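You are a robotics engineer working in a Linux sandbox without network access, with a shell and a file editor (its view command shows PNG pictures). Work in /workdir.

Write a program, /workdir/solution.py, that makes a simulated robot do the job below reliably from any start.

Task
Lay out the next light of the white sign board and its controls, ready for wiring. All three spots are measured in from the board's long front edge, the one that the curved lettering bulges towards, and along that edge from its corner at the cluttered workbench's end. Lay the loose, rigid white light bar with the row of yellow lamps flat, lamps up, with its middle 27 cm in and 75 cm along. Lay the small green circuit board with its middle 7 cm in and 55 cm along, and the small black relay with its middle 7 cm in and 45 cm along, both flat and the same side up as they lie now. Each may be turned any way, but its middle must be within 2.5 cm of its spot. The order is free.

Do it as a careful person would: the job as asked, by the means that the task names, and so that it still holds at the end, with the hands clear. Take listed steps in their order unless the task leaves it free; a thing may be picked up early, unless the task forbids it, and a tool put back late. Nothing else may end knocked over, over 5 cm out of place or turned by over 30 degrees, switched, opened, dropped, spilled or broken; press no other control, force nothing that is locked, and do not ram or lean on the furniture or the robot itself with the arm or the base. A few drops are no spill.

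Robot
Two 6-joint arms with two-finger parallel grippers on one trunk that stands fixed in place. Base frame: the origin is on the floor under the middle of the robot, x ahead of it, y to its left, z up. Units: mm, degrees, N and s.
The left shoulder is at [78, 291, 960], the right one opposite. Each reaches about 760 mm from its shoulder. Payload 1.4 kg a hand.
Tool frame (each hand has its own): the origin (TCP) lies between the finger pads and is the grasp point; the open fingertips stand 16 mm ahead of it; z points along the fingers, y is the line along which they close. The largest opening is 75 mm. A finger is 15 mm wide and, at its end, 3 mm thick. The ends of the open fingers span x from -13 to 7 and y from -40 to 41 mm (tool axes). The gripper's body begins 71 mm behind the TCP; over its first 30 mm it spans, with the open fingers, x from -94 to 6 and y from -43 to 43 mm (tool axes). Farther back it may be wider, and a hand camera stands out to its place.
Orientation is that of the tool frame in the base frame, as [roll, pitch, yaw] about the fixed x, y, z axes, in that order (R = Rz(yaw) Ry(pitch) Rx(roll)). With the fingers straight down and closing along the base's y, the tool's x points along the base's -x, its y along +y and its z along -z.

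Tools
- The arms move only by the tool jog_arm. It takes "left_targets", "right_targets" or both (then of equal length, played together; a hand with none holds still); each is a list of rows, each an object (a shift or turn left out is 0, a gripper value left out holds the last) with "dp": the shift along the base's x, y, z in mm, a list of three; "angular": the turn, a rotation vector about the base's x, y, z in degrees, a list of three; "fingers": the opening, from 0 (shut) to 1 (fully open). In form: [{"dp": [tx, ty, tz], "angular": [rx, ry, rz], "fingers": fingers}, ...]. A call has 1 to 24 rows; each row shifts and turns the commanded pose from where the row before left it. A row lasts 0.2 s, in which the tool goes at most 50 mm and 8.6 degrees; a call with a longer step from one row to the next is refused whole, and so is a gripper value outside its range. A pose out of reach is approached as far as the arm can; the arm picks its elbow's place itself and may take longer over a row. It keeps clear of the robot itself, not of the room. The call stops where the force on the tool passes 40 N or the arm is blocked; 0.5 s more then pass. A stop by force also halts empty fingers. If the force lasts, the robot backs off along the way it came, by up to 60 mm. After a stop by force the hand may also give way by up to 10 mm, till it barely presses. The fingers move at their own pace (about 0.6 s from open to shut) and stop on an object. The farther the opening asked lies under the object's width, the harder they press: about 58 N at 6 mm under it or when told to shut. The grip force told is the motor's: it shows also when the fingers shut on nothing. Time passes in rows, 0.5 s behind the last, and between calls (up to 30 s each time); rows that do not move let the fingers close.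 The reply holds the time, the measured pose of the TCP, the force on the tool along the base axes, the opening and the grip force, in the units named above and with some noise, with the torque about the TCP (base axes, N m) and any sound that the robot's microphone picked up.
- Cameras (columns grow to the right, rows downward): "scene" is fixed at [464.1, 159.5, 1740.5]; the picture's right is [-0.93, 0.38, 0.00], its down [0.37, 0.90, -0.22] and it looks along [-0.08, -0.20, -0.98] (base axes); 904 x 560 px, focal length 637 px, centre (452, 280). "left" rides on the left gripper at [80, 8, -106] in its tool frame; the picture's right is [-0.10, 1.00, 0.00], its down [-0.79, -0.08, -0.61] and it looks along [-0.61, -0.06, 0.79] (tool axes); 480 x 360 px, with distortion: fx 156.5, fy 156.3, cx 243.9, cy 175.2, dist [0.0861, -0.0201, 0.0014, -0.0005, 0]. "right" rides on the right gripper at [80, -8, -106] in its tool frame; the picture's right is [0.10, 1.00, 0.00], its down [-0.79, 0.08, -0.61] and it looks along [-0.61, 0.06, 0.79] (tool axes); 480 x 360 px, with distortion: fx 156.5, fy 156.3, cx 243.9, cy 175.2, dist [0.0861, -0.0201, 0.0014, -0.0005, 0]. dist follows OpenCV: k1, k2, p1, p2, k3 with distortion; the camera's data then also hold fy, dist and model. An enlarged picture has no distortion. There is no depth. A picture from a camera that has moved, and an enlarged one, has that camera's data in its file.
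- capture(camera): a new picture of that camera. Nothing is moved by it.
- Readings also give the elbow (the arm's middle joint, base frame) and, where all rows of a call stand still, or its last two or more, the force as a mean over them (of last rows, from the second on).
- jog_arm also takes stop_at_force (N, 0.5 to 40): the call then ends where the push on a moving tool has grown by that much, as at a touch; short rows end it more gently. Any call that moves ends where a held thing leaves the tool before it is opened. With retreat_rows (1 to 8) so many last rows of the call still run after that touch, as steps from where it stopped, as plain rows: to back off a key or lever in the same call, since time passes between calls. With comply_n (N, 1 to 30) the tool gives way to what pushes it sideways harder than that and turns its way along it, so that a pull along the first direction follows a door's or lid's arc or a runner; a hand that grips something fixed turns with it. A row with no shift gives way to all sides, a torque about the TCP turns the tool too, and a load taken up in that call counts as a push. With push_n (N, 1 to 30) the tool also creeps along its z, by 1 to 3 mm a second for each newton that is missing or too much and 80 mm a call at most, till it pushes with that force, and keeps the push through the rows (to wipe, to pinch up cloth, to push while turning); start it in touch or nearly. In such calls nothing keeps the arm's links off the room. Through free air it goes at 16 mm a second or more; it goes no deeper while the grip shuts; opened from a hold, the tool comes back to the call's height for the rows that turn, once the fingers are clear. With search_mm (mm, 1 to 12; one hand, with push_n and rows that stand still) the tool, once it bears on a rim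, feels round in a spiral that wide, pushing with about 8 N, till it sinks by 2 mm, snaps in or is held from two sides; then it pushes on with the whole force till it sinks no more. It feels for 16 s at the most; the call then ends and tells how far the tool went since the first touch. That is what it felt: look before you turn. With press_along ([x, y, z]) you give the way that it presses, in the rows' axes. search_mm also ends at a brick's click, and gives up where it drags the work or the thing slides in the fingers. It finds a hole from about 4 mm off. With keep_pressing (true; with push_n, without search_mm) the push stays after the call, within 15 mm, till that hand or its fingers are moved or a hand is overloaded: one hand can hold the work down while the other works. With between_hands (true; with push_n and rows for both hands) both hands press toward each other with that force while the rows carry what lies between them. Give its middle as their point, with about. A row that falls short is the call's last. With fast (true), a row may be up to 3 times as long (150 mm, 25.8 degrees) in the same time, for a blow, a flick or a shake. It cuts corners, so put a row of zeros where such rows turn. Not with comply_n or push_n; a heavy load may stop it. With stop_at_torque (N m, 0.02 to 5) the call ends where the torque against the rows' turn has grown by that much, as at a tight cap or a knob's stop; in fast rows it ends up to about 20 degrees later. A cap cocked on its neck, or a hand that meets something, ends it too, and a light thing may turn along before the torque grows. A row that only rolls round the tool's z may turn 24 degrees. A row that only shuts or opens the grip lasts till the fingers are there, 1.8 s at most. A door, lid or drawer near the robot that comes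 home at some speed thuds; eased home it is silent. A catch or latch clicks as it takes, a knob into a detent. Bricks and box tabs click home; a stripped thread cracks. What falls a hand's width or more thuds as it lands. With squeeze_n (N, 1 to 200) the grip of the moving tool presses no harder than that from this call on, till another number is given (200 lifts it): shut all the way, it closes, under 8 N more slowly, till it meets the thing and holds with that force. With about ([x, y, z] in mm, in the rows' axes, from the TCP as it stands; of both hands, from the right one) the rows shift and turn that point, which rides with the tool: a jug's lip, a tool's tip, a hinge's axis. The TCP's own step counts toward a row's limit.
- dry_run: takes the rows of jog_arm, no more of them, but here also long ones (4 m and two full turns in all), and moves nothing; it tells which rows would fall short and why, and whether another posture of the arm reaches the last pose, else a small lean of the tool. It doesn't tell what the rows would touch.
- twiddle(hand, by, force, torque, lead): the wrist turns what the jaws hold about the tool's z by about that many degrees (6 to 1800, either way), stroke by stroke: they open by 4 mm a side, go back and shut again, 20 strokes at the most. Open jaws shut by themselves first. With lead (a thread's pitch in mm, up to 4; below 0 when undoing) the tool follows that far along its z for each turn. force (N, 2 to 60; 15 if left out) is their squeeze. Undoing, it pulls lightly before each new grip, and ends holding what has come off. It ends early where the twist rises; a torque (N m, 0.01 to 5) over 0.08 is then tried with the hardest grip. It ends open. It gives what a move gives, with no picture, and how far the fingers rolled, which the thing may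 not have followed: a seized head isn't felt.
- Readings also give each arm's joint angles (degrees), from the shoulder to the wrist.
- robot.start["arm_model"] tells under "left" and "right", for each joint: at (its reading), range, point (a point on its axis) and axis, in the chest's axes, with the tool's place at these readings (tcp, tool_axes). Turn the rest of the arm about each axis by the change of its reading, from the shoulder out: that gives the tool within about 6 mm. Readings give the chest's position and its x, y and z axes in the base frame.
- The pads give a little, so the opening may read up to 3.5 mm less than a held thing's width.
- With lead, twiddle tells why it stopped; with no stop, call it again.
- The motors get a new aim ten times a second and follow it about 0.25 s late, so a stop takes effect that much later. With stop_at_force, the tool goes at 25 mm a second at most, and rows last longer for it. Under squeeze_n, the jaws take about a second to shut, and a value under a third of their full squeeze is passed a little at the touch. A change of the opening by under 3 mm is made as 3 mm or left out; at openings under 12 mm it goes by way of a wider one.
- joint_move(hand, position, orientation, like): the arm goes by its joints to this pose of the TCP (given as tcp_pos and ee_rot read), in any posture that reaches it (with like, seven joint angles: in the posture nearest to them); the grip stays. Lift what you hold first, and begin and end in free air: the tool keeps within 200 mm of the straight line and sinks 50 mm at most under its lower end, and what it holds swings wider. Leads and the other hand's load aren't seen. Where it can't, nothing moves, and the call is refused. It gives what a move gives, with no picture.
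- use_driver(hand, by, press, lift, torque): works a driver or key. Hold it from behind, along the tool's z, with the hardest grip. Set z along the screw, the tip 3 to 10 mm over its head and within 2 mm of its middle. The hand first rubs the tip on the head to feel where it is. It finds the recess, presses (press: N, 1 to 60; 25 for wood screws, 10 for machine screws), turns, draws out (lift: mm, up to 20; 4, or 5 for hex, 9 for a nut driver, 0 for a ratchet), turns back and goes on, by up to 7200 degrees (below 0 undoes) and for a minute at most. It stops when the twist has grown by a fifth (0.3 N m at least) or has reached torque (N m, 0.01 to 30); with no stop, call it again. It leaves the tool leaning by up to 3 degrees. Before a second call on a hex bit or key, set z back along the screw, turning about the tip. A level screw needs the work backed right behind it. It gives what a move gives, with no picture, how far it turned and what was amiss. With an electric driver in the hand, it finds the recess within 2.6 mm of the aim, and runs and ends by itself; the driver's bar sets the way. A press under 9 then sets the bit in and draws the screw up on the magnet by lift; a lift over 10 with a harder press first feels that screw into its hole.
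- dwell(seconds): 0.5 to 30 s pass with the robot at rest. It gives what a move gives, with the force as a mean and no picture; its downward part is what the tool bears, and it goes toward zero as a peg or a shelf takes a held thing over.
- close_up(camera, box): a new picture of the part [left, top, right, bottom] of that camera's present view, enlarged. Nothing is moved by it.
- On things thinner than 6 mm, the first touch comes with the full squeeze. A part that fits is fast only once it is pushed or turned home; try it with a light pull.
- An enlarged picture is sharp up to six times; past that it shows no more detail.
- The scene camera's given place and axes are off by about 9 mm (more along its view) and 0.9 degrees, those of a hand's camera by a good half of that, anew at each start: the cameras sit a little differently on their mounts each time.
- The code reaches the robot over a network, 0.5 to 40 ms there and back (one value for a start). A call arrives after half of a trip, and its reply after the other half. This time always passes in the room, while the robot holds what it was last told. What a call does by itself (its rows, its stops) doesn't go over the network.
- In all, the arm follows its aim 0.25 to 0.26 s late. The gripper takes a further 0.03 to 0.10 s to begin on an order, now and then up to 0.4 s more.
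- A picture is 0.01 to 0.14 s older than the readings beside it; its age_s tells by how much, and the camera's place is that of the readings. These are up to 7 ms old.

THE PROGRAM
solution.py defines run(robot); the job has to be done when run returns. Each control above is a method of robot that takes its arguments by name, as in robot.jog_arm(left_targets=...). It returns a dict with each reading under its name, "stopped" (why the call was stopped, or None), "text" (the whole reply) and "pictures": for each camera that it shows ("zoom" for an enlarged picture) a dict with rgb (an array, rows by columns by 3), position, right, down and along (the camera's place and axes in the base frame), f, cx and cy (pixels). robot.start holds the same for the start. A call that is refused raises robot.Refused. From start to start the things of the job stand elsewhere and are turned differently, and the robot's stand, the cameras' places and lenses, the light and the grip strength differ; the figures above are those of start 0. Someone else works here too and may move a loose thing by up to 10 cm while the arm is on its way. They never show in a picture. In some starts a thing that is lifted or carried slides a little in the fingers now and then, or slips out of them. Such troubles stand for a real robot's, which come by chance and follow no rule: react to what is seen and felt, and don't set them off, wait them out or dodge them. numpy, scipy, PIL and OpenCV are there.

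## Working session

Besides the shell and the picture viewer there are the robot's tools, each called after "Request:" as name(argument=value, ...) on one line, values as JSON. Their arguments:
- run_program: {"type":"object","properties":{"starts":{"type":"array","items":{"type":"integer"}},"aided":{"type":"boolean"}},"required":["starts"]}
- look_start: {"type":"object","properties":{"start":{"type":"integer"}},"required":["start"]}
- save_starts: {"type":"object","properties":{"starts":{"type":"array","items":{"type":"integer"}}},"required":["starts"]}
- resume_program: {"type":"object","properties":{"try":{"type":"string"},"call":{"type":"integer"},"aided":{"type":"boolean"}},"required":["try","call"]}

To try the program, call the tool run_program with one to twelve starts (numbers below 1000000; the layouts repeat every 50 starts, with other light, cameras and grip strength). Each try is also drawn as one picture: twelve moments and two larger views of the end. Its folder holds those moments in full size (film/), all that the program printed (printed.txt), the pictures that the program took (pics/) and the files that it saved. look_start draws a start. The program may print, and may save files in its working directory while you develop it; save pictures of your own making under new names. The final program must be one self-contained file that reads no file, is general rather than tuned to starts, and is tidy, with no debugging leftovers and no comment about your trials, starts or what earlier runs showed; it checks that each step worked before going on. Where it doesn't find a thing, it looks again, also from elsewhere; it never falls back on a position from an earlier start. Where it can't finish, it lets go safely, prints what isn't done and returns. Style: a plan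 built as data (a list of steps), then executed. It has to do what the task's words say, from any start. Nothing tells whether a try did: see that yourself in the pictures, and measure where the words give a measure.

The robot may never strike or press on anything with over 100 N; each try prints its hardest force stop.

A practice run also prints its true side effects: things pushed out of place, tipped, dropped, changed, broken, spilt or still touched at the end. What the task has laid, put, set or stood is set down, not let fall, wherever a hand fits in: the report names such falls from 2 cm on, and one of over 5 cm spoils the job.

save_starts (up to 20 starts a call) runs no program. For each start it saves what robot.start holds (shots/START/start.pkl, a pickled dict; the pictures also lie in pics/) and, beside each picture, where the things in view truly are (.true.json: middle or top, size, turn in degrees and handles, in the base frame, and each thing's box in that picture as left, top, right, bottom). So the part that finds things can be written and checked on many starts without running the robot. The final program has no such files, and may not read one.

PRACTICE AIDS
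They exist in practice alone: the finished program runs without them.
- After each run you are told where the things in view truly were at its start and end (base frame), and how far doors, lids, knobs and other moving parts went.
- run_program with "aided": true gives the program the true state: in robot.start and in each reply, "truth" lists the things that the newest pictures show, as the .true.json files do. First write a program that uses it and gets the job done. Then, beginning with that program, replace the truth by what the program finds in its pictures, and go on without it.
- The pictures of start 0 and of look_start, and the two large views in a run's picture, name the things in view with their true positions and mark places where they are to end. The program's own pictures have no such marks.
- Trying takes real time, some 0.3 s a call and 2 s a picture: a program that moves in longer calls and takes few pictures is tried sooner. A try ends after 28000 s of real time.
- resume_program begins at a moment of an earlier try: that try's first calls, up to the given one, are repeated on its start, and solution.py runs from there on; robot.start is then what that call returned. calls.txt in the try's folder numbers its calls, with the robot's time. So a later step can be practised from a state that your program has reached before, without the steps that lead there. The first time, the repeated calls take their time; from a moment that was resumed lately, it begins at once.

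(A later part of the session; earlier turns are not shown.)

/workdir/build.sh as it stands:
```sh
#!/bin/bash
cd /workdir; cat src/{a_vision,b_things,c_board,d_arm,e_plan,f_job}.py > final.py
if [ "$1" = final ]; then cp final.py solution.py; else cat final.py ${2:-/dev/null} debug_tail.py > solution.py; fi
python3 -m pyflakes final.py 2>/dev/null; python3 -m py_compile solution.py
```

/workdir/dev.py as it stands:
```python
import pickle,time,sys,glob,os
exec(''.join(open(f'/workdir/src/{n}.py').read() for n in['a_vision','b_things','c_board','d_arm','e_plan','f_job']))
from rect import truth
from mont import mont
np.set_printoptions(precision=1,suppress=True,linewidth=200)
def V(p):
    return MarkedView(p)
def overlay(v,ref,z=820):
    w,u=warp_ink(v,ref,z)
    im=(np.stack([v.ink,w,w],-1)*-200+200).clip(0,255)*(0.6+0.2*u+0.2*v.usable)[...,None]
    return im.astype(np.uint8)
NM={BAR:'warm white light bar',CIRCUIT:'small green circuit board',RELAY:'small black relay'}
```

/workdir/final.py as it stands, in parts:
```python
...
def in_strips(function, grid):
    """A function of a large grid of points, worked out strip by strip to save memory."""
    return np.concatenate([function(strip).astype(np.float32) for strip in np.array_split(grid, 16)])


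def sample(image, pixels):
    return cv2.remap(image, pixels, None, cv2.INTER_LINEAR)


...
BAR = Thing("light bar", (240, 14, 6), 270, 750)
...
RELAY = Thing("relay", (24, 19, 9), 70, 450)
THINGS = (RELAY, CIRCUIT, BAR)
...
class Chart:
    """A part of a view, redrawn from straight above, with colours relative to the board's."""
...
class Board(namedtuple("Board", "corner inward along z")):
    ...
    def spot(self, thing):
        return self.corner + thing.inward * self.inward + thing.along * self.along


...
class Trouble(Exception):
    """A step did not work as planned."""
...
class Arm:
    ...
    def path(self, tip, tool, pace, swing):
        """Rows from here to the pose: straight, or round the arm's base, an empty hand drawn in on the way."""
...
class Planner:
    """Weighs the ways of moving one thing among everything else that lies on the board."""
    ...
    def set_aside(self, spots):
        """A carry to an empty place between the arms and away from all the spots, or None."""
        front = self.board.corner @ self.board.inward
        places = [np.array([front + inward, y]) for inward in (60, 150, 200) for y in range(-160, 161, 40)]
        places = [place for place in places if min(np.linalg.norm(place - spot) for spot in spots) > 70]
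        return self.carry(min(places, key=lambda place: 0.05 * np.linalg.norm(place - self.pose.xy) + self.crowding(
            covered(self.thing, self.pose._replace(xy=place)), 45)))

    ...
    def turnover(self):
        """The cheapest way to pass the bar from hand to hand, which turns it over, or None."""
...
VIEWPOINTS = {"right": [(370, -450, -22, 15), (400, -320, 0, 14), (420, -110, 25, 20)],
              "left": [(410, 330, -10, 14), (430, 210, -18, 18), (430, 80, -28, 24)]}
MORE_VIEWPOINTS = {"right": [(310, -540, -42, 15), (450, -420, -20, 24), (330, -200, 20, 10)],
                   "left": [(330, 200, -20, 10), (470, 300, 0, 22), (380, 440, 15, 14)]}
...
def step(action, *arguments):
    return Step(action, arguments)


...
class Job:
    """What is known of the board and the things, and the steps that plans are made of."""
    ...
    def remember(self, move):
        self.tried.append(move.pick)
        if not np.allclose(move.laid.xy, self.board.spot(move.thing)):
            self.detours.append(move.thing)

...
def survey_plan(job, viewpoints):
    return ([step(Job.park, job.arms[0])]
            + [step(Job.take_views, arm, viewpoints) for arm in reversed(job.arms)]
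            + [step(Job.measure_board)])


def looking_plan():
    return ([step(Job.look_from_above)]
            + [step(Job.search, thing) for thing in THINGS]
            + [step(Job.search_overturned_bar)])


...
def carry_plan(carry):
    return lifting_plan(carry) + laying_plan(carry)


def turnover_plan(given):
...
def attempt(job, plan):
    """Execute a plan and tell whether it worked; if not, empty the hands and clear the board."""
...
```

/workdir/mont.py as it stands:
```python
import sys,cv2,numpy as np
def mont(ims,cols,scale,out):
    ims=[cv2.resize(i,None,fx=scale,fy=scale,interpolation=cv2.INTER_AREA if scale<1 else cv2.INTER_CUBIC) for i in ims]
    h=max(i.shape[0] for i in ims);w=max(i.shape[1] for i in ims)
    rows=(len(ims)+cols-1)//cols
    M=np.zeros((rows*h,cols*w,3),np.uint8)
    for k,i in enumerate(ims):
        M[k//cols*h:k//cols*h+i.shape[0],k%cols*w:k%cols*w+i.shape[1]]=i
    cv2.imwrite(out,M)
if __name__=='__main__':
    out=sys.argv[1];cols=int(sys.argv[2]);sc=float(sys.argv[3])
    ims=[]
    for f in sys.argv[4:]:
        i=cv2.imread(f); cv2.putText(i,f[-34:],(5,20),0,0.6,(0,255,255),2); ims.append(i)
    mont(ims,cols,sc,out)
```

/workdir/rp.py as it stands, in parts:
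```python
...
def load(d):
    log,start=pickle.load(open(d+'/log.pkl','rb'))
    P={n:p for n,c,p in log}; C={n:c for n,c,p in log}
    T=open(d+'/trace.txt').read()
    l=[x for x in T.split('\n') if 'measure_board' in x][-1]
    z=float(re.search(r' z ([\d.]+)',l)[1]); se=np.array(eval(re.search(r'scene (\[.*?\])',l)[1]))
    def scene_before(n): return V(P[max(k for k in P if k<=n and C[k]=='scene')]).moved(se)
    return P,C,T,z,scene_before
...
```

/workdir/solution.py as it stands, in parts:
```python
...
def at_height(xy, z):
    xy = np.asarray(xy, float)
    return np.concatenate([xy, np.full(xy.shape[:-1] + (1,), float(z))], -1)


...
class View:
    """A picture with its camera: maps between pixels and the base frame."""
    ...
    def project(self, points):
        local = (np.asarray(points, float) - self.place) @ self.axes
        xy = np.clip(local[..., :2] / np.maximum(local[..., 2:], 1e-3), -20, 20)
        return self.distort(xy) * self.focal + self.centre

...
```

```bash
cd /workdir && cat > probe4.py <<'EOF'


def run(robot):
    job = Job(robot)
    def fail(job): raise Trouble('forced')
    attempt(job, survey_plan(job, VIEWPOINTS)[:-1] + [step(fail)])
    attempt(job, survey_plan(job, MORE_VIEWPOINTS))
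    attempt(job, looking_plan())
    for thing in (RELAY,):
        m = Planner(job, thing).set_aside([job.board.spot(o) for o in THINGS])
        print('aside', m and m.laid)
        if m:
            job.remember(m); attempt(job, carry_plan(m)); attempt(job, looking_plan())
    t = Planner(job, BAR).turnover()
    plan = turnover_plan(t)
    k = [s.action for s in plan].index(Job.feel_across)
    attempt(job, plan[:k + 1] + [step(fail)])
    attempt(job, looking_plan())
    print({t.name: (p.xy.round(), p.overturned) for t, p in job.poses.items()})
EOF
./build.sh debug probe4.py
```

```text
(no output)
```

Request:
run_program(starts=[29,24], aided=true)

```text
start 29: the program ran to its end; ended at 244 s after 146 calls; force stops 0; side effects: none; picture: runs/021_start29/film.png
truly, at the start (base frame, mm): small green circuit board middle [550.0, -77.0, 824.0], turned 18.0 degrees; sign board top [740.0, -100.0, 820.0], turned -90.0 degrees; small black relay middle [501.0, -189.0, 824.0], turned 3.0 degrees; warm white light bar middle [405.0, 104.0, 823.0], turned -90.0 degrees; curled blue liner scrap middle [505.0, -419.0, 834.0], its own corners [[538.0, -492.0, 837.0], [535.0, -389.0, 829.0], [539.0, -387.0, 827.0], [538.0, -487.0, 837.0]], 66% lying open; self-adhesive light strip middle [633.0, -390.0, 829.0], its own corners [[602.0, -395.0, 821.0], [981.0, -255.0, 823.0], [981.0, -255.0, 829.0], [600.0, -400.0, 821.0]], 98% lying open; blue backing liner middle [635.0, -390.0, 829.0], its own corners [[562.0, -379.0, 826.0], [980.0, -254.0, 823.0], [980.0, -254.0, 829.0], [561.0, -383.0, 822.0]], 99% lying open
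truly, at the end (base frame, mm): small green circuit board middle [550.0, -77.0, 824.0], turned 18.0 degrees; sign board top [740.0, -100.0, 820.0], turned -90.0 degrees; small black relay middle [525.0, -160.0, 824.0], turned 45.0 degrees; warm white light bar middle [491.0, 77.0, 824.0], turned 177.0 degrees; curled blue liner scrap middle [505.0, -419.0, 834.0], its own corners [[538.0, -492.0, 837.0], [535.0, -389.0, 829.0], [539.0, -387.0, 827.0], [538.0, -487.0, 837.0]], 66% lying open; self-adhesive light strip middle [633.0, -390.0, 829.0], its own corners [[602.0, -395.0, 821.0], [981.0, -255.0, 823.0], [981.0, -255.0, 829.0], [600.0, -400.0, 821.0]], 98% lying open; blue backing liner middle [635.0, -390.0, 829.0], its own corners [[562.0, -379.0, 826.0], [980.0, -254.0, 823.0], [980.0, -254.0, 829.0], [561.0, -383.0, 822.0]], 99% lying open
Breaking off: forced
aside Pose(xy=array([ 525.6, -160. ]), yaw=np.float64(-223.2511452828212), overturned=False)
Breaking off: forced
{'relay': (array([ 526., -158.]), False), 'circuit board': (array([550., -74.]), False), 'light bar': (array([488.,  78.]), False)}

start 24: the program ran to its end; ended at 231 s after 135 calls; force stops 0; side effects: none; picture: runs/021_start24/film.png
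truly, at the start (base frame, mm): small green circuit board middle [595.0, 67.0, 824.0], turned -32.0 degrees; sign board top [740.0, 0.0, 820.0], turned -90.0 degrees; small black relay middle [574.0, -135.0, 824.0], turned 180.0 degrees; warm white light bar middle [373.0, 179.0, 823.0], turned -90.0 degrees; curled blue liner scrap middle [505.0, -319.0, 834.0], its own corners [[538.0, -392.0, 837.0], [535.0, -289.0, 829.0], [539.0, -287.0, 827.0], [538.0, -387.0, 837.0]], 66% lying open
truly, at the end (base frame, mm): small green circuit board middle [595.0, 67.0, 824.0], turned -32.0 degrees; sign board top [740.0, 0.0, 820.0], turned -90.0 degrees; small black relay middle [528.0, -44.0, 824.0], turned 178.0 degrees; warm white light bar middle [491.0, -8.0, 824.0], turned -1.0 degrees; curled blue liner scrap middle [505.0, -319.0, 834.0], its own corners [[538.0, -392.0, 837.0], [535.0, -289.0, 829.0], [539.0, -287.0, 827.0], [538.0, -387.0, 837.0]], 66% lying open
Breaking off: forced
aside Pose(xy=array([527.6, -40. ]), yaw=np.float64(-270.92718607057225), overturned=False)
Breaking off: forced
{'relay': (array([529., -39.]), False), 'circuit board': (array([595.,  72.]), False), 'light bar': (array([491.,  -3.]), False)}
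```

```bash
cd /workdir && ./build.sh final && wc -l solution.py && awk 'length>120' solution.py; grep -n -i -E 'open\(|pickle|truth|debug|trace|aided|start [0-9]' solution.py; python3 - <<'EOF'
import ast,re
s=open('/workdir/solution.py').read(); t=ast.parse(s)
names=set()
for n in ast.walk(t):
    if isinstance(n,(ast.FunctionDef,ast.ClassDef)): names.add(n.name)
    if isinstance(n,ast.alias): names.add((n.asname or n.name).split('.')[0])
for n in t.body:
    if isinstance(n,ast.Assign):
        for x in ast.walk(n.targets[0]):
            if isinstance(x,ast.Name): names.add(x.id)
print('used once only:',[n for n in names if len(re.findall(r'\b'+n+r'\b',s))<2])
EOF
head -16 solution.py; sed -n '/^# ---- Plans/,$p' solution.py
```

```text
1394 solution.py
236:            found += np.linalg.solve(tensor + 0.03 * np.trace(tensor) * np.eye(2),
used once only: ['run', 'UP']
"""Lay out the light bar, the circuit board and the relay on the sign board.

The pen marks on the board tie the scene camera and the hand cameras into one frame, in which
the front edge, its corner and the things are measured. Each thing is then pinched and set down
on its spot, or first drawn within reach, and everything is measured again after every move.
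Lengths are in mm, angles in degrees.
"""
import copy
from collections import namedtuple
from itertools import permutations, product

import cv2
import numpy as np
from scipy.optimize import least_squares
from scipy.spatial.transform import Rotation

# ---- Plans ----


def survey_plan(job, viewpoints):
    return ([step(Job.park, job.arms[0])]
            + [step(Job.take_views, arm, viewpoints) for arm in reversed(job.arms)]
            + [step(Job.measure_board)])


def looking_plan():
    return ([step(Job.look_from_above)]
            + [step(Job.search, thing) for thing in THINGS]
            + [step(Job.search_overturned_bar)])


def approach_plan(move, opening):
    return [step(Job.open_fingers, move.pick.arm, opening),
            step(Job.hover, move.pick, LOOK_HEIGHT),
            step(Job.check_aim, move),
            step(Job.hover, move.pick, 40),
            step(Job.check_aim, move)]


def lifting_plan(carry):
    return approach_plan(carry, carry.grip.opening) + [
        step(Job.descend, carry.pick),
        step(Job.check_footing, carry.pick.arm),
        step(Job.pinch, carry),
        step(Job.lift, carry)]


def laying_plan(carry):
    return [step(Job.transport, carry),
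            step(Job.locate_hand, carry.place.arm),
            step(Job.descend, carry.place),
            step(Job.check_hold, carry),
            step(Job.release, carry),
            step(Job.withdraw, carry.place.arm)]


def carry_plan(carry):
    return lifting_plan(carry) + laying_plan(carry)


def turnover_plan(given):
    taken = given.taken
    return lifting_plan(given) + [
        step(Job.transport, given),
        step(Job.locate_hand, given.place.arm),
        step(Job.reach_across, given.place, 0),
        step(Job.open_fingers, taken.pick.arm, WIDE_OPENING),
        step(Job.reach_across, taken.pick, -40),
        step(Job.feel_across, taken),
        step(Job.pinch, taken),
        step(Job.release, given),
        step(Job.reach_across, given.place, -50),
        step(Job.park, given.place.arm)] + laying_plan(taken)


def drag_plan(drag):
    return approach_plan(drag, FULL_OPENING) + [
        step(Job.descend, drag.pick, max(drag.thing.size[2], 5)),
        step(Job.pull, drag),
        step(Job.withdraw, drag.pick.arm)]


PLANS = {Carry: carry_plan, Drag: drag_plan, Turnover: turnover_plan}


def next_move(job):
    """The cheapest move that rights a thing or brings it to its spot, within reach or out of the way; or None."""
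    options = []
    for thing, pose in job.poses.items():
        if not pose.overturned and job.off_spot(thing) <= CLOSE_ENOUGH + len(job.tried) / 2:
            continue
        planner = Planner(job, thing)
        later = BAR_LATER if thing is BAR else 0
        direct = planner.turnover() if pose.overturned else planner.carry(job.board.spot(thing))
        if direct:
            options.append((direct.cost + later, direct))
        if not direct or direct.cost > DETOUR:
            later += DETOUR * (job.detours.count(thing) + bool(direct))
            detours = planner.set_aside([job.board.spot(other) for other in THINGS]), planner.drag()
            options += [(move.cost + later, move) for move in detours if move]
    return min(options, key=lambda option: option[0], default=(0, None))[1]


def attempt(job, plan):
    """Execute a plan and tell whether it worked; if not, empty the hands and clear the board."""
    try:
        execute(job, plan)
        return True
    except (Trouble, job.robot.Refused) as trouble:
        print(f"Breaking off: {trouble}")
    for arm in sorted(job.arms, key=lambda arm: arm.loaded):
        for action in (Job.set_down, Job.let_go, Job.withdraw):
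            try:
                action(job, arm)
            except (Trouble, job.robot.Refused) as trouble:
                print(f"While clearing the board: {trouble}")
    return False


def run(robot):
    job = Job(robot)
    if not attempt(job, survey_plan(job, VIEWPOINTS)):
        attempt(job, survey_plan(job, MORE_VIEWPOINTS))
    if job.board is None:
        print("Not done: the board could not be measured, so nothing was laid out.")
        return
    attempt(job, looking_plan())
    for _ in range(ROUNDS):
        move = next_move(job)
        if move is None:
            break
        job.remember(move)
        attempt(job, PLANS[type(move)](move))
        attempt(job, looking_plan())
    for thing in THINGS:
        if thing not in job.poses:
            print(f"Not done: the {thing.name} is not found.")
        elif job.poses[thing].overturned:
            print(f"Not done: the {thing.name} lies upside down.")
        else:
            off = job.off_spot(thing)
            print(f"{'Done' if off <= TOLERANCE else 'Not done'}: the {thing.name} lies {off:.0f} mm from its spot.")
```

```bash
cd /workdir && sed -i '/^UP = np.array/d' src/d_arm.py && python3 - <<'EOF'
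f='/workdir/src/a_vision.py'
s=open(f).read()
a='''Lengths are in mm, angles in degrees.
'''
assert s.count(a)==1
open(f,'w').write(s.replace(a,'''A thing that slips out is picked up again; a bar that lands lamps down is first turned over by
passing it from hand to hand. Lengths are in mm, angles in degrees.
'''))
EOF
./build.sh final && head -9 solution.py && md5sum solution.py && cp solution.py final_candidate.py
```

```text
"""Lay out the light bar, the circuit board and the relay on the sign board.

The pen marks on the board tie the scene camera and the hand cameras into one frame, in which
the front edge, its corner and the things are measured. Each thing is then pinched and set down
on its spot, or first drawn within reach, and everything is measured again after every move.
A thing that slips out is picked up again; a bar that lands lamps down is first turned over by
passing it from hand to hand. Lengths are in mm, angles in degrees.
"""
import copy
568e1622247796fc320c3d97c61d4024  solution.py
```

Request:
run_program(starts=[36,37,38,39,40,41,42])

```text
start 36: the program ran to its end; ended at 197 s after 133 calls; force stops 0; side effects: none; picture: runs/022_start36/film.png
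truly, at the start (base frame, mm): small green circuit board middle [562.0, 2.0, 824.0], turned -53.0 degrees; sign board top [740.0, 0.0, 820.0], turned -90.0 degrees; small black relay middle [666.0, -76.0, 824.0], turned 173.0 degrees; warm white light bar middle [397.0, 326.0, 823.0], turned -90.0 degrees; curled blue liner scrap middle [505.0, -319.0, 834.0], its own corners [[538.0, -392.0, 837.0], [535.0, -289.0, 829.0], [539.0, -287.0, 827.0], [538.0, -387.0, 837.0]], 66% lying open
truly, at the end (base frame, mm): small green circuit board middle [397.0, -63.0, 824.0], turned -47.0 degrees; sign board top [740.0, 0.0, 820.0], turned -90.0 degrees; small black relay middle [402.0, -165.0, 824.0], turned -159.0 degrees; warm white light bar middle [598.0, 134.0, 823.0], turned 117.0 degrees; curled blue liner scrap middle [505.0, -319.0, 834.0], its own corners [[538.0, -392.0, 837.0], [535.0, -289.0, 829.0], [539.0, -287.0, 827.0], [538.0, -387.0, 837.0]], 66% lying open
truly, parts that move: black smartphone side button slides from 0 (shut) to 1 (open) mm: -0 at the start, -0 to -0 on the way, -0 at the end
Done: the relay lies 6 mm from its spot.
Done: the circuit board lies 1 mm from its spot.
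Done: the light bar lies 4 mm from its spot.

start 37: the program ran to its end; ended at 189 s after 129 calls; force stops 0; side effects: none; picture: runs/022_start37/film.png
truly, at the start (base frame, mm): small green circuit board middle [502.0, -63.0, 824.0], turned -101.0 degrees; sign board top [690.0, -50.0, 820.0], turned -90.0 degrees; small black relay middle [680.0, -171.0, 824.0], turned 141.0 degrees; warm white light bar middle [309.0, 163.0, 823.0], turned -90.0 degrees; curled blue liner scrap middle [455.0, -369.0, 834.0], its own corners [[488.0, -442.0, 837.0], [485.0, -339.0, 829.0], [489.0, -337.0, 827.0], [488.0, -437.0, 837.0]], 66% lying open; self-adhesive light strip middle [583.0, -340.0, 829.0], its own corners [[552.0, -345.0, 821.0], [931.0, -205.0, 823.0], [931.0, -205.0, 829.0], [550.0, -350.0, 821.0]], 98% lying open; blue backing liner middle [585.0, -340.0, 829.0], its own corners [[512.0, -329.0, 826.0], [930.0, -204.0, 823.0], [930.0, -204.0, 829.0], [511.0, -333.0, 822.0]], 99% lying open
truly, at the end (base frame, mm): small green circuit board middle [348.0, -111.0, 824.0], turned -56.0 degrees; sign board top [690.0, -50.0, 820.0], turned -90.0 degrees; small black relay middle [353.0, -207.0, 824.0], turned -161.0 degrees; warm white light bar middle [547.0, 91.0, 823.0], turned -68.0 degrees; curled blue liner scrap middle [455.0, -369.0, 834.0], its own corners [[488.0, -442.0, 837.0], [485.0, -339.0, 829.0], [489.0, -337.0, 827.0], [488.0, -437.0, 837.0]], 66% lying open; self-adhesive light strip middle [583.0, -340.0, 829.0], its own corners [[552.0, -345.0, 821.0], [931.0, -205.0, 823.0], [931.0, -205.0, 829.0], [550.0, -350.0, 821.0]], 98% lying open; blue backing liner middle [585.0, -340.0, 829.0], its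 own corners [[512.0, -329.0, 826.0], [930.0, -204.0, 823.0], [930.0, -204.0, 829.0], [511.0, -333.0, 822.0]], 99% lying open
Done: the relay lies 8 mm from its spot.
Done: the circuit board lies 1 mm from its spot.
Done: the light bar lies 3 mm from its spot.

start 38: the program ran to its end; ended at 209 s after 140 calls; force stops 0; side effects: none; picture: runs/022_start38/film.png
truly, at the start (base frame, mm): small green circuit board middle [598.0, -62.0, 824.0], turned -31.0 degrees; sign board top [740.0, -100.0, 820.0], turned -90.0 degrees; small black relay middle [655.0, -119.0, 824.0], turned 177.0 degrees; warm white light bar middle [437.0, 208.0, 823.0], turned -90.0 degrees; curled blue liner scrap middle [505.0, -419.0, 834.0], its own corners [[538.0, -492.0, 837.0], [535.0, -389.0, 829.0], [539.0, -387.0, 827.0], [538.0, -487.0, 837.0]], 66% lying open; self-adhesive light strip middle [633.0, -390.0, 829.0], its own corners [[602.0, -395.0, 821.0], [981.0, -255.0, 823.0], [981.0, -255.0, 829.0], [600.0, -400.0, 821.0]], 98% lying open; blue backing liner middle [635.0, -390.0, 829.0], its own corners [[562.0, -379.0, 826.0], [980.0, -254.0, 823.0], [980.0, -254.0, 829.0], [561.0, -383.0, 822.0]], 99% lying open
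truly, at the end (base frame, mm): small green circuit board middle [396.0, -163.0, 824.0], turned -55.0 degrees; sign board top [740.0, -100.0, 820.0], turned -90.0 degrees; small black relay middle [397.0, -259.0, 824.0], turned -173.0 degrees; warm white light bar middle [599.0, 36.0, 823.0], turned -118.0 degrees; curled blue liner scrap middle [505.0, -419.0, 834.0], its own corners [[538.0, -492.0, 837.0], [535.0, -389.0, 829.0], [539.0, -387.0, 827.0], [538.0, -487.0, 837.0]], 66% lying open
truly, parts that move: black smartphone side button slides from 0 (shut) to 1 (open) mm: -0 at the start, -0 to -0 on the way, -0 at the end
Done: the relay lies 4 mm from its spot.
Done: the circuit board lies 1 mm from its spot.
Done: the light bar lies 2 mm from its spot.

start 39: the program ran to its end; ended at 242 s after 163 calls; force stops 0; side effects: none; picture: runs/022_start39/film.png
truly, at the start (base frame, mm): small green circuit board middle [464.0, -20.0, 824.0], turned -173.0 degrees; sign board top [790.0, -50.0, 820.0], turned -90.0 degrees; small black relay middle [668.0, -36.0, 824.0], turned -20.0 degrees; warm white light bar middle [432.0, 300.0, 823.0], turned -90.0 degrees; curled blue liner scrap middle [555.0, -369.0, 834.0], its own corners [[588.0, -442.0, 837.0], [585.0, -339.0, 829.0], [589.0, -337.0, 827.0], [588.0, -437.0, 837.0]], 66% lying open
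truly, at the end (base frame, mm): small green circuit board middle [446.0, -109.0, 824.0], turned -154.0 degrees; sign board top [790.0, -50.0, 820.0], turned -90.0 degrees; small black relay middle [446.0, -208.0, 824.0], turned -53.0 degrees; warm white light bar middle [650.0, 95.0, 823.0], turned -64.0 degrees; curled blue liner scrap middle [555.0, -369.0, 834.0], its own corners [[588.0, -442.0, 837.0], [585.0, -339.0, 829.0], [589.0, -337.0, 827.0], [588.0, -437.0, 837.0]], 66% lying open
Done: the relay lies 2 mm from its spot.
Done: the circuit board lies 2 mm from its spot.
Done: the light bar lies 2 mm from its spot.

start 40: the program ran to its end; ended at 179 s after 127 calls; force stops 0; side effects: none; picture: runs/022_start40/film.png
truly, at the start (base frame, mm): small green circuit board middle [440.0, 124.0, 824.0], turned -7.0 degrees; sign board top [740.0, 0.0, 820.0], turned -90.0 degrees; small black relay middle [579.0, -84.0, 824.0], turned -135.0 degrees; warm white light bar middle [522.0, 204.0, 824.0], turned -90.0 degrees; curled blue liner scrap middle [505.0, -319.0, 834.0], its own corners [[538.0, -392.0, 837.0], [535.0, -289.0, 829.0], [539.0, -287.0, 827.0], [538.0, -387.0, 837.0]], 66% lying open; self-adhesive light strip middle [633.0, -290.0, 829.0], its own corners [[602.0, -295.0, 821.0], [981.0, -155.0, 823.0], [981.0, -155.0, 829.0], [600.0, -300.0, 821.0]], 98% lying open; blue backing liner middle [635.0, -290.0, 829.0], its own corners [[562.0, -279.0, 826.0], [980.0, -154.0, 823.0], [980.0, -154.0, 829.0], [561.0, -283.0, 822.0]], 99% lying open
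truly, at the end (base frame, mm): small green circuit board middle [396.0, -59.0, 824.0], turned -48.0 degrees; small black relay middle [398.0, -160.0, 824.0], turned -155.0 degrees; warm white light bar middle [599.0, 138.0, 823.0], turned -62.0 degrees; curled blue liner scrap middle [505.0, -319.0, 834.0], its own corners [[538.0, -392.0, 837.0], [535.0, -289.0, 829.0], [539.0, -287.0, 827.0], [538.0, -387.0, 837.0]], 66% lying open
Done: the relay lies 1 mm from its spot.
Done: the circuit board lies 2 mm from its spot.
Done: the light bar lies 2 mm from its spot.

start 41: the program ran to its end; ended at 224 s after 152 calls; force stops 0; side effects: none; picture: runs/022_start41/film.png
truly, at the start (base frame, mm): small green circuit board middle [553.0, -63.0, 824.0], turned 73.0 degrees; sign board top [740.0, -50.0, 820.0], turned -90.0 degrees; small black relay middle [646.0, -158.0, 824.0], turned 153.0 degrees; warm white light bar middle [369.0, 165.0, 823.0], turned -90.0 degrees; curled blue liner scrap middle [505.0, -369.0, 834.0], its own corners [[538.0, -442.0, 837.0], [535.0, -339.0, 829.0], [539.0, -337.0, 827.0], [538.0, -437.0, 837.0]], 66% lying open; self-adhesive light strip middle [633.0, -340.0, 829.0], its own corners [[602.0, -345.0, 821.0], [981.0, -205.0, 823.0], [981.0, -205.0, 829.0], [600.0, -350.0, 821.0]], 98% lying open; blue backing liner middle [635.0, -340.0, 829.0], its own corners [[562.0, -329.0, 826.0], [980.0, -204.0, 823.0], [980.0, -204.0, 829.0], [561.0, -333.0, 822.0]], 99% lying open
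truly, at the end (base frame, mm): small green circuit board middle [399.0, -110.0, 824.0], turned 120.0 degrees; sign board top [740.0, -50.0, 820.0], turned -90.0 degrees; small black relay middle [403.0, -217.0, 824.0], turned -166.0 degrees; warm white light bar middle [598.0, 92.0, 823.0], turned -67.0 degrees; curled blue liner scrap middle [505.0, -369.0, 834.0], its own corners [[538.0, -442.0, 837.0], [535.0, -339.0, 829.0], [539.0, -337.0, 827.0], [538.0, -437.0, 837.0]], 66% lying open
truly, parts that move: black smartphone side button slides from 0 (shut) to 1 (open) mm: -0 at the start, -0 to -0 on the way, -0 at the end
Breaking off: the left arm stopped in row 4 (left hand): the held thing left the tool; the commanded pose is now the measured one
Done: the relay lies 8 mm from its spot.
Done: the circuit board lies 1 mm from its spot.
Done: the light bar lies 2 mm from its spot.

start 42: the program ran to its end; ended at 237 s after 161 calls; force stops 0; side effects: none; picture: runs/022_start42/film.png
truly, at the start (base frame, mm): small green circuit board middle [586.0, 15.0, 824.0], turned -63.0 degrees; sign board top [790.0, -50.0, 820.0], turned -90.0 degrees; small black relay middle [557.0, -136.0, 824.0], turned 93.0 degrees; warm white light bar middle [505.0, 285.0, 823.0], turned -90.0 degrees; curled blue liner scrap middle [555.0, -369.0, 834.0], its own corners [[588.0, -442.0, 837.0], [585.0, -339.0, 829.0], [589.0, -337.0, 827.0], [588.0, -437.0, 837.0]], 66% lying open; self-adhesive light strip middle [683.0, -340.0, 829.0], its own corners [[652.0, -345.0, 821.0], [1031.0, -205.0, 823.0], [1031.0, -205.0, 829.0], [650.0, -350.0, 821.0]], 98% lying open
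truly, at the end (base frame, mm): small green circuit board middle [450.0, -116.0, 824.0], turned -64.0 degrees; sign board top [790.0, -50.0, 820.0], turned -90.0 degrees; small black relay middle [445.0, -213.0, 824.0], turned 103.0 degrees; warm white light bar middle [648.0, 86.0, 824.0], turned -49.0 degrees; curled blue liner scrap middle [555.0, -369.0, 834.0], its own corners [[588.0, -442.0, 837.0], [585.0, -339.0, 829.0], [589.0, -337.0, 827.0], [588.0, -437.0, 837.0]], 66% lying open
truly, parts that move: black smartphone side button slides from 0 (shut) to 1 (open) mm: -0 at the start, -0 to -0 on the way, -0 at the end
Breaking off: the left arm stopped in row 6 (left hand): the held thing left the tool; the commanded pose is now the measured one
Done: the relay lies 2 mm from its spot.
Done: the circuit board lies 3 mm from its spot.
Done: the light bar lies 1 mm from its spot.
```

Request:
run_program(starts=[43,44,45,46,47,48,49])

```text
start 43: the program ran to its end; ended at 243 s after 156 calls; force stops 0; side effects: none; picture: runs/023_start43/film.png
truly, at the start (base frame, mm): small green circuit board middle [647.0, 57.0, 824.0], turned -2.0 degrees; sign board top [790.0, -100.0, 820.0], turned -90.0 degrees; small black relay middle [749.0, -188.0, 824.0], turned 176.0 degrees; warm white light bar middle [523.0, 84.0, 824.0], turned -90.0 degrees; curled blue liner scrap middle [555.0, -419.0, 834.0], its own corners [[588.0, -492.0, 837.0], [585.0, -389.0, 829.0], [589.0, -387.0, 827.0], [588.0, -487.0, 837.0]], 66% lying open; self-adhesive light strip middle [683.0, -390.0, 829.0], its own corners [[652.0, -395.0, 821.0], [1031.0, -255.0, 823.0], [1031.0, -255.0, 829.0], [650.0, -400.0, 821.0]], 98% lying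 open; blue backing liner middle [685.0, -390.0, 829.0], its own corners [[612.0, -379.0, 826.0], [1030.0, -254.0, 823.0], [1030.0, -254.0, 829.0], [611.0, -383.0, 822.0]], 99% lying open
truly, at the end (base frame, mm): small green circuit board middle [447.0, -163.0, 824.0], turned -51.0 degrees; sign board top [790.0, -100.0, 820.0], turned -90.0 degrees; small black relay middle [447.0, -261.0, 824.0], turned -177.0 degrees; warm white light bar middle [650.0, 35.0, 823.0], turned -121.0 degrees; curled blue liner scrap middle [555.0, -419.0, 834.0], its own corners [[588.0, -492.0, 837.0], [585.0, -389.0, 829.0], [589.0, -387.0, 827.0], [588.0, -487.0, 837.0]], 66% lying open
truly, parts that move: black smartphone side button slides from 0 (shut) to 1 (open) mm: -0 at the start, -0 to -0 on the way, -0 at the end
Done: the relay lies 1 mm from its spot.
Done: the circuit board lies 1 mm from its spot.
Done: the light bar lies 5 mm from its spot.

start 44: the program ran to its end; ended at 191 s after 131 calls; force stops 0; side effects: none; picture: runs/023_start44/film.png
truly, at the start (base frame, mm): small green circuit board middle [526.0, 58.0, 824.0], turned -22.0 degrees; sign board top [740.0, -50.0, 820.0], turned -90.0 degrees; small black relay middle [562.0, -88.0, 824.0], turned 63.0 degrees; warm white light bar middle [357.0, 142.0, 823.0], turned -90.0 degrees; curled blue liner scrap middle [505.0, -369.0, 834.0], its own corners [[538.0, -442.0, 837.0], [535.0, -339.0, 829.0], [539.0, -337.0, 827.0], [538.0, -437.0, 837.0]], 66% lying open; self-adhesive light strip middle [633.0, -340.0, 829.0], its own corners [[602.0, -345.0, 821.0], [981.0, -205.0, 823.0], [981.0, -205.0, 829.0], [600.0, -350.0, 821.0]], 98% lying open; blue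 backing liner middle [635.0, -340.0, 829.0], its own corners [[562.0, -329.0, 826.0], [980.0, -204.0, 823.0], [980.0, -204.0, 829.0], [561.0, -333.0, 822.0]], 99% lying open
truly, at the end (base frame, mm): small green circuit board middle [397.0, -110.0, 824.0], turned -50.0 degrees; sign board top [740.0, -50.0, 820.0], turned -90.0 degrees; small black relay middle [397.0, -215.0, 824.0], turned 15.0 degrees; warm white light bar middle [599.0, 89.0, 823.0], turned -66.0 degrees; curled blue liner scrap middle [505.0, -369.0, 834.0], its own corners [[538.0, -442.0, 837.0], [535.0, -339.0, 829.0], [539.0, -337.0, 827.0], [538.0, -437.0, 837.0]], 66% lying open
truly, parts that move: black smartphone side button slides from 0 (shut) to 1 (open) mm: -0 at the start, -0 to -0 on the way, -0 at the end
Done: the relay lies 4 mm from its spot.
Done: the circuit board lies 1 mm from its spot.
Done: the light bar lies 1 mm from its spot.

start 45: the program ran to its end; ended at 226 s after 150 calls; force stops 0; side effects: none; picture: runs/023_start45/film.png
truly, at the start (base frame, mm): small green circuit board middle [507.0, 81.0, 824.0], turned -90.0 degrees; sign board top [740.0, -50.0, 820.0], turned -90.0 degrees; small black relay middle [718.0, -117.0, 824.0], turned -116.0 degrees; warm white light bar middle [392.0, 196.0, 823.0], turned -90.0 degrees; curled blue liner scrap middle [505.0, -369.0, 834.0], its own corners [[538.0, -442.0, 837.0], [535.0, -339.0, 829.0], [539.0, -337.0, 827.0], [538.0, -437.0, 837.0]], 66% lying open; self-adhesive light strip middle [633.0, -340.0, 829.0], its own corners [[602.0, -345.0, 821.0], [981.0, -205.0, 823.0], [981.0, -205.0, 829.0], [600.0, -350.0, 821.0]], 98% lying open; blue backing liner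 middle [635.0, -340.0, 829.0], its own corners [[562.0, -329.0, 826.0], [980.0, -204.0, 823.0], [980.0, -204.0, 829.0], [561.0, -333.0, 822.0]], 99% lying open
truly, at the end (base frame, mm): small green circuit board middle [397.0, -109.0, 824.0], turned -49.0 degrees; sign board top [740.0, -50.0, 820.0], turned -90.0 degrees; small black relay middle [401.0, -210.0, 824.0], turned -73.0 degrees; warm white light bar middle [597.0, 90.0, 823.0], turned -66.0 degrees; curled blue liner scrap middle [505.0, -369.0, 834.0], its own corners [[538.0, -442.0, 837.0], [535.0, -339.0, 829.0], [539.0, -337.0, 827.0], [538.0, -437.0, 837.0]], 66% lying open
truly, parts that move: black smartphone side button slides from 0 (shut) to 1 (open) mm: -0 at the start, -0 to -0 on the way, -0 at the end
Done: the relay lies 4 mm from its spot.
Done: the circuit board lies 2 mm from its spot.
Done: the light bar lies 1 mm from its spot.

start 46: the program ran to its end; ended at 187 s after 130 calls; force stops 0; side effects: none; picture: runs/023_start46/film.png
truly, at the start (base frame, mm): small green circuit board middle [437.0, -13.0, 824.0], turned 142.0 degrees; sign board top [690.0, -50.0, 820.0], turned -90.0 degrees; small black relay middle [489.0, -130.0, 824.0], turned -158.0 degrees; warm white light bar middle [325.0, 152.0, 823.0], turned -90.0 degrees; curled blue liner scrap middle [455.0, -369.0, 834.0], its own corners [[488.0, -442.0, 837.0], [485.0, -339.0, 829.0], [489.0, -337.0, 827.0], [488.0, -437.0, 837.0]], 66% lying open; self-adhesive light strip middle [583.0, -340.0, 829.0], its own corners [[552.0, -345.0, 821.0], [931.0, -205.0, 823.0], [931.0, -205.0, 829.0], [550.0, -350.0, 821.0]], 98% lying open; blue backing liner middle [585.0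, -340.0, 829.0], its own corners [[512.0, -329.0, 826.0], [930.0, -204.0, 823.0], [930.0, -204.0, 829.0], [511.0, -333.0, 822.0]], 99% lying open
truly, at the end (base frame, mm): small green circuit board middle [347.0, -111.0, 824.0], turned 125.0 degrees; sign board top [690.0, -50.0, 820.0], turned -90.0 degrees; small black relay middle [348.0, -212.0, 824.0], turned -163.0 degrees; warm white light bar middle [547.0, 90.0, 823.0], turned -68.0 degrees; curled blue liner scrap middle [455.0, -369.0, 834.0], its own corners [[488.0, -442.0, 837.0], [485.0, -339.0, 829.0], [489.0, -337.0, 827.0], [488.0, -437.0, 837.0]], 66% lying open; self-adhesive light strip middle [583.0, -340.0, 829.0], its own corners [[552.0, -345.0, 821.0], [931.0, -205.0, 823.0], [931.0, -205.0, 829.0], [550.0, -350.0, 821.0]], 98% lying open; blue backing liner middle [585.0, -340.0, 829.0], its own corners [[512.0, -329.0, 826.0], [930.0, -204.0, 823.0], [930.0, -204.0, 829.0], [511.0, -333.0, 822.0]], 99% lying open
Done: the relay lies 1 mm from its spot.
Done: the circuit board lies 2 mm from its spot.
Done: the light bar lies 2 mm from its spot.

start 47: the program ran to its end; ended at 204 s after 137 calls; force stops 0; side effects: none; picture: runs/023_start47/film.png
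truly, at the start (base frame, mm): small green circuit board middle [587.0, 47.0, 824.0], turned -123.0 degrees; sign board top [790.0, -50.0, 820.0], turned -90.0 degrees; small black relay middle [569.0, -148.0, 824.0], turned -89.0 degrees; warm white light bar middle [516.0, 212.0, 824.0], turned -90.0 degrees; curled blue liner scrap middle [555.0, -369.0, 834.0], its own corners [[588.0, -442.0, 837.0], [585.0, -339.0, 829.0], [589.0, -337.0, 827.0], [588.0, -437.0, 837.0]], 66% lying open
truly, at the end (base frame, mm): small green circuit board middle [450.0, -110.0, 824.0], turned -155.0 degrees; sign board top [790.0, -50.0, 820.0], turned -90.0 degrees; small black relay middle [444.0, -214.0, 824.0], turned -168.0 degrees; warm white light bar middle [646.0, 88.0, 824.0], turned -51.0 degrees; curled blue liner scrap middle [555.0, -369.0, 834.0], its own corners [[588.0, -442.0, 837.0], [585.0, -339.0, 829.0], [589.0, -337.0, 827.0], [588.0, -437.0, 837.0]], 66% lying open
truly, parts that move: black smartphone side button slides from 0 (shut) to 1 (open) mm: -0 at the start, -0 to -0 on the way, -0 at the end
Done: the relay lies 4 mm from its spot.
Done: the circuit board lies 2 mm from its spot.
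Done: the light bar lies 2 mm from its spot.

start 48: the program ran to its end; ended at 197 s after 132 calls; force stops 0; side effects: none; picture: runs/023_start48/film.png
truly, at the start (base frame, mm): small green circuit board middle [667.0, -70.0, 824.0], turned 142.0 degrees; sign board top [790.0, -100.0, 820.0], turned -90.0 degrees; small black relay middle [583.0, -120.0, 824.0], turned 32.0 degrees; warm white light bar middle [466.0, 240.0, 823.0], turned -90.0 degrees; curled blue liner scrap middle [555.0, -419.0, 834.0], its own corners [[588.0, -492.0, 837.0], [585.0, -389.0, 829.0], [589.0, -387.0, 827.0], [588.0, -487.0, 837.0]], 66% lying open; self-adhesive light strip middle [683.0, -390.0, 829.0], its own corners [[652.0, -395.0, 821.0], [1031.0, -255.0, 823.0], [1031.0, -255.0, 829.0], [650.0, -400.0, 821.0]], 98% lying open; blue backing liner middle [685.0, -390.0, 829.0], its own corners [[612.0, -379.0, 826.0], [1030.0, -254.0, 823.0], [1030.0, -254.0, 829.0], [611.0, -383.0, 822.0]], 99% lying open
truly, at the end (base frame, mm): small green circuit board middle [449.0, -161.0, 824.0], turned 115.0 degrees; sign board top [790.0, -100.0, 820.0], turned -90.0 degrees; small black relay middle [449.0, -263.0, 824.0], turned 5.0 degrees; warm white light bar middle [647.0, 36.0, 823.0], turned -54.0 degrees; curled blue liner scrap middle [555.0, -419.0, 834.0], its own corners [[588.0, -492.0, 837.0], [585.0, -389.0, 829.0], [589.0, -387.0, 827.0], [588.0, -487.0, 837.0]], 66% lying open
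Done: the relay lies 2 mm from its spot.
Done: the circuit board lies 2 mm from its spot.
Done: the light bar lies 3 mm from its spot.

start 49: the program ran to its end; ended at 234 s after 157 calls; force stops 0; side effects: none; picture: runs/023_start49/film.png
truly, at the start (base frame, mm): small green circuit board middle [481.0, -6.0, 824.0], turned -117.0 degrees; sign board top [740.0, 0.0, 820.0], turned -90.0 degrees; small black relay middle [689.0, -107.0, 824.0], turned -42.0 degrees; warm white light bar middle [361.0, 215.0, 823.0], turned -90.0 degrees; curled blue liner scrap middle [505.0, -319.0, 834.0], its own corners [[538.0, -392.0, 837.0], [535.0, -289.0, 829.0], [539.0, -287.0, 827.0], [538.0, -387.0, 837.0]], 66% lying open
truly, at the end (base frame, mm): small green circuit board middle [398.0, -63.0, 824.0], turned -145.0 degrees; sign board top [740.0, 0.0, 820.0], turned -90.0 degrees; small black relay middle [399.0, -159.0, 824.0], turned -68.0 degrees; warm white light bar middle [599.0, 136.0, 823.0], turned -61.0 degrees; curled blue liner scrap middle [505.0, -319.0, 834.0], its own corners [[538.0, -392.0, 837.0], [535.0, -289.0, 829.0], [539.0, -287.0, 827.0], [538.0, -387.0, 837.0]], 66% lying open
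truly, parts that move: black smartphone side button slides from 0 (shut) to 1 (open) mm: -0 at the start, -0 to -0 on the way, -0 at the end
Breaking off: the right arm stopped in row 5 (right hand): the held thing left the tool; the commanded pose is now the measured one
Done: the relay lies 5 mm from its spot.
Done: the circuit board lies 1 mm from its spot.
Done: the light bar lies 3 mm from its spot.
```

```bash
cd /workdir && cat > t22.py <<'EOF'
from dev import *
import json
E={36:((740,0),(397,-63),(402,-165),(598,134)),37:((690,-50),(348,-111),(353,-207),(547,91)),38:((740,-100),(396,-163),(397,-259),(599,36)),
39:((790,-50),(446,-109),(446,-208),(650,95)),40:((740,0),(396,-59),(398,-160),(599,138)),41:((740,-50),(399,-110),(403,-217),(598,92)),
42:((790,-50),(450,-116),(445,-213),(648,86)),43:((790,-100),(447,-163),(447,-261),(650,35)),44:((740,-50),(397,-110),(397,-215),(599,89)),
45:((740,-50),(397,-109),(401,-210),(597,90)),46:((690,-50),(347,-111),(348,-212),(547,90)),47:((790,-50),(450,-110),(444,-214),(646,88)),
48:((790,-100),(449,-161),(449,-263),(647,36)),49:((740,0),(398,-63),(399,-159),(599,136))}
off=np.array([(-341,-58),(-341,-158),(-141,142)]); tiles=[]
from PIL import Image
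for s,(b,*p) in E.items():
    print(s,np.linalg.norm(np.array(p)-b-off,axis=1),end='; ')
    d=glob.glob(f'runs/02[23]_start{s}')[0]
    f=sorted(glob.glob(d+'/pics/*_scene.png'))[-1]; j=json.load(open(f[:-4]+'.json')); j['rgb']=np.array(Image.open(f).convert('RGB'))
    v=View(j)
    def crop(xy,r,n):
        u=v.project(at_height(xy,824)); k=int(r*v.focal[0]/(v.place[2]-824))
        c=cv2.getRectSubPix(v.rgb,(2*k,2*k),tuple(map(float,u)))
        return cv2.resize(c,(n,n),interpolation=cv2.INTER_CUBIC)[...,::-1]
    t=np.vstack([np.hstack([crop(p[0],40,110),crop(p[1],40,110)]),crop(p[2],140,220)]).copy()
    cv2.putText(t,str(s),(3,130),0,0.6,(0,0,255),2); tiles.append(t)
cv2.imwrite('my/final_check.png',np.vstack([np.hstack(tiles[:7]),np.hstack(tiles[7:])]))
EOF
python3 t22.py; echo; md5sum solution.py runs/023_start49/solution.py runs/022_start36/solution.py; head -c 600 runs/023_start49/calls.txt; grep -n -i -E "left the tool|leant|thud" runs/02[23]_start*/calls.txt | cut -c1-200 | head
```

```text
36 [5.4 7.6 8.1]; 37 [3.2 4.1 2.2]; 38 [5.8 2.2 6. ]; 39 [3.2 3.  3.2]; 40 [3.2 2.2 4. ]; 41 [2.  9.8 1. ]; 42 [8.1 6.4 6.1]; 43 [5.4 3.6 7.1]; 44 [2.8 7.3 3. ]; 45 [2.2 2.8 2.8]; 46 [3.6 4.1 2.8]; 47 [2.2 7.8 5. ]; 48 [3.  5.  6.3]; 49 [5.1 1.  6. ]; 
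568e1622247796fc320c3d97c61d4024  solution.py
568e1622247796fc320c3d97c61d4024  runs/023_start49/solution.py
568e1622247796fc320c3d97c61d4024  runs/022_start36/solution.py
1 4.6 s jog_arm
2 5.9 s jog_arm
3 10.3 s jog_arm
4 11.4 s dwell
5 11.4 s capture
6 12.8 s jog_arm
7 13.9 s dwell
8 14.0 s capture
9 16.4 s jog_arm
10 17.5 s dwell
11 17.5 s capture
12 22.1 s jog_arm
13 23.4 s jog_arm
14 26.2 s jog_arm
15 27.3 s dwell
16 27.3 s capture
17 28.9 s jog_arm
18 30.1 s dwell
19 30.1 s capture
20 32.0 s jog_arm
21 33.1 s dwell
22 33.1 s capture
23 38.3 s jog_arm
24 38.4 s capture
25 58.2 s capture
26 62.1 s jog_arm
27 67.4 s jog_arm
28 69.0 s jog_arm
29 70.1 s dwell
30 70.2 s capture
31 71.8 s jog_arm
32 72.9 s dwell
33 72.9 s capture
34 74.6 s jog_arm
35 75.3 s jog_a
```

View /workdir/my/final_check.png

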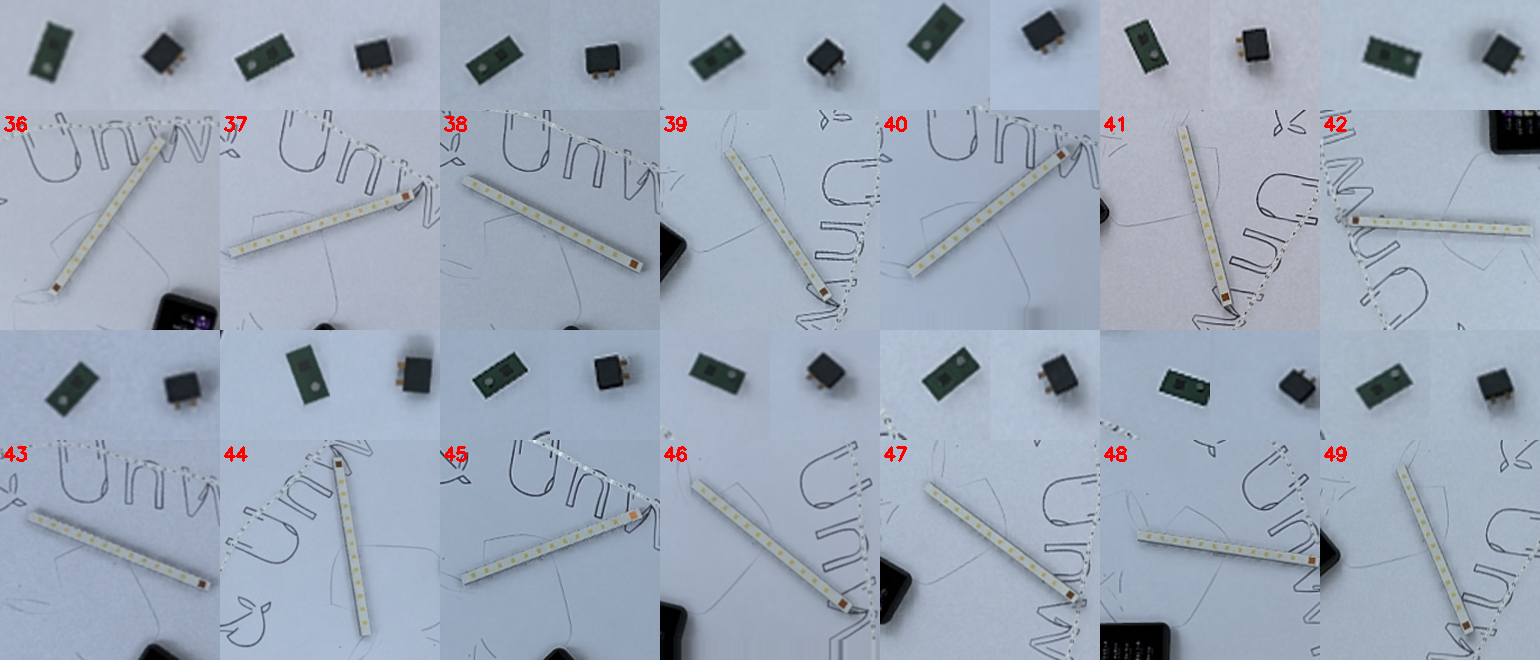

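```bash
cd /workdir && cat > t23.py <<'EOF'
from dev import *
import json
from PIL import Image
rows=[]
for s in (41,42,49):
    d=glob.glob(f'runs/02[23]_start{s}')[0]; row=[]
    for f in sorted(glob.glob(d+'/pics/*_scene.png'))[-5:]:
        j=json.load(open(f[:-4]+'.json')); j['rgb']=np.array(Image.open(f).convert('RGB'))
        ch=Chart(View(j),820,(320,-270),(760,430),2.3)
        im=np.ascontiguousarray(sample(ch.view.rgb,in_strips(lambda xy: ch.view.project(at_height(xy,ch.z)),ch.xy))[...,::-1])
        cv2.putText(im,f'{s}:{os.path.basename(f)[:3]}',(3,14),0,0.5,(0,0,255),1); row.append(im)
    rows.append(np.hstack(row))
cv2.imwrite('my/slips.png',np.vstack(rows))
EOF
python3 t23.py
```

```text
(no output)
```

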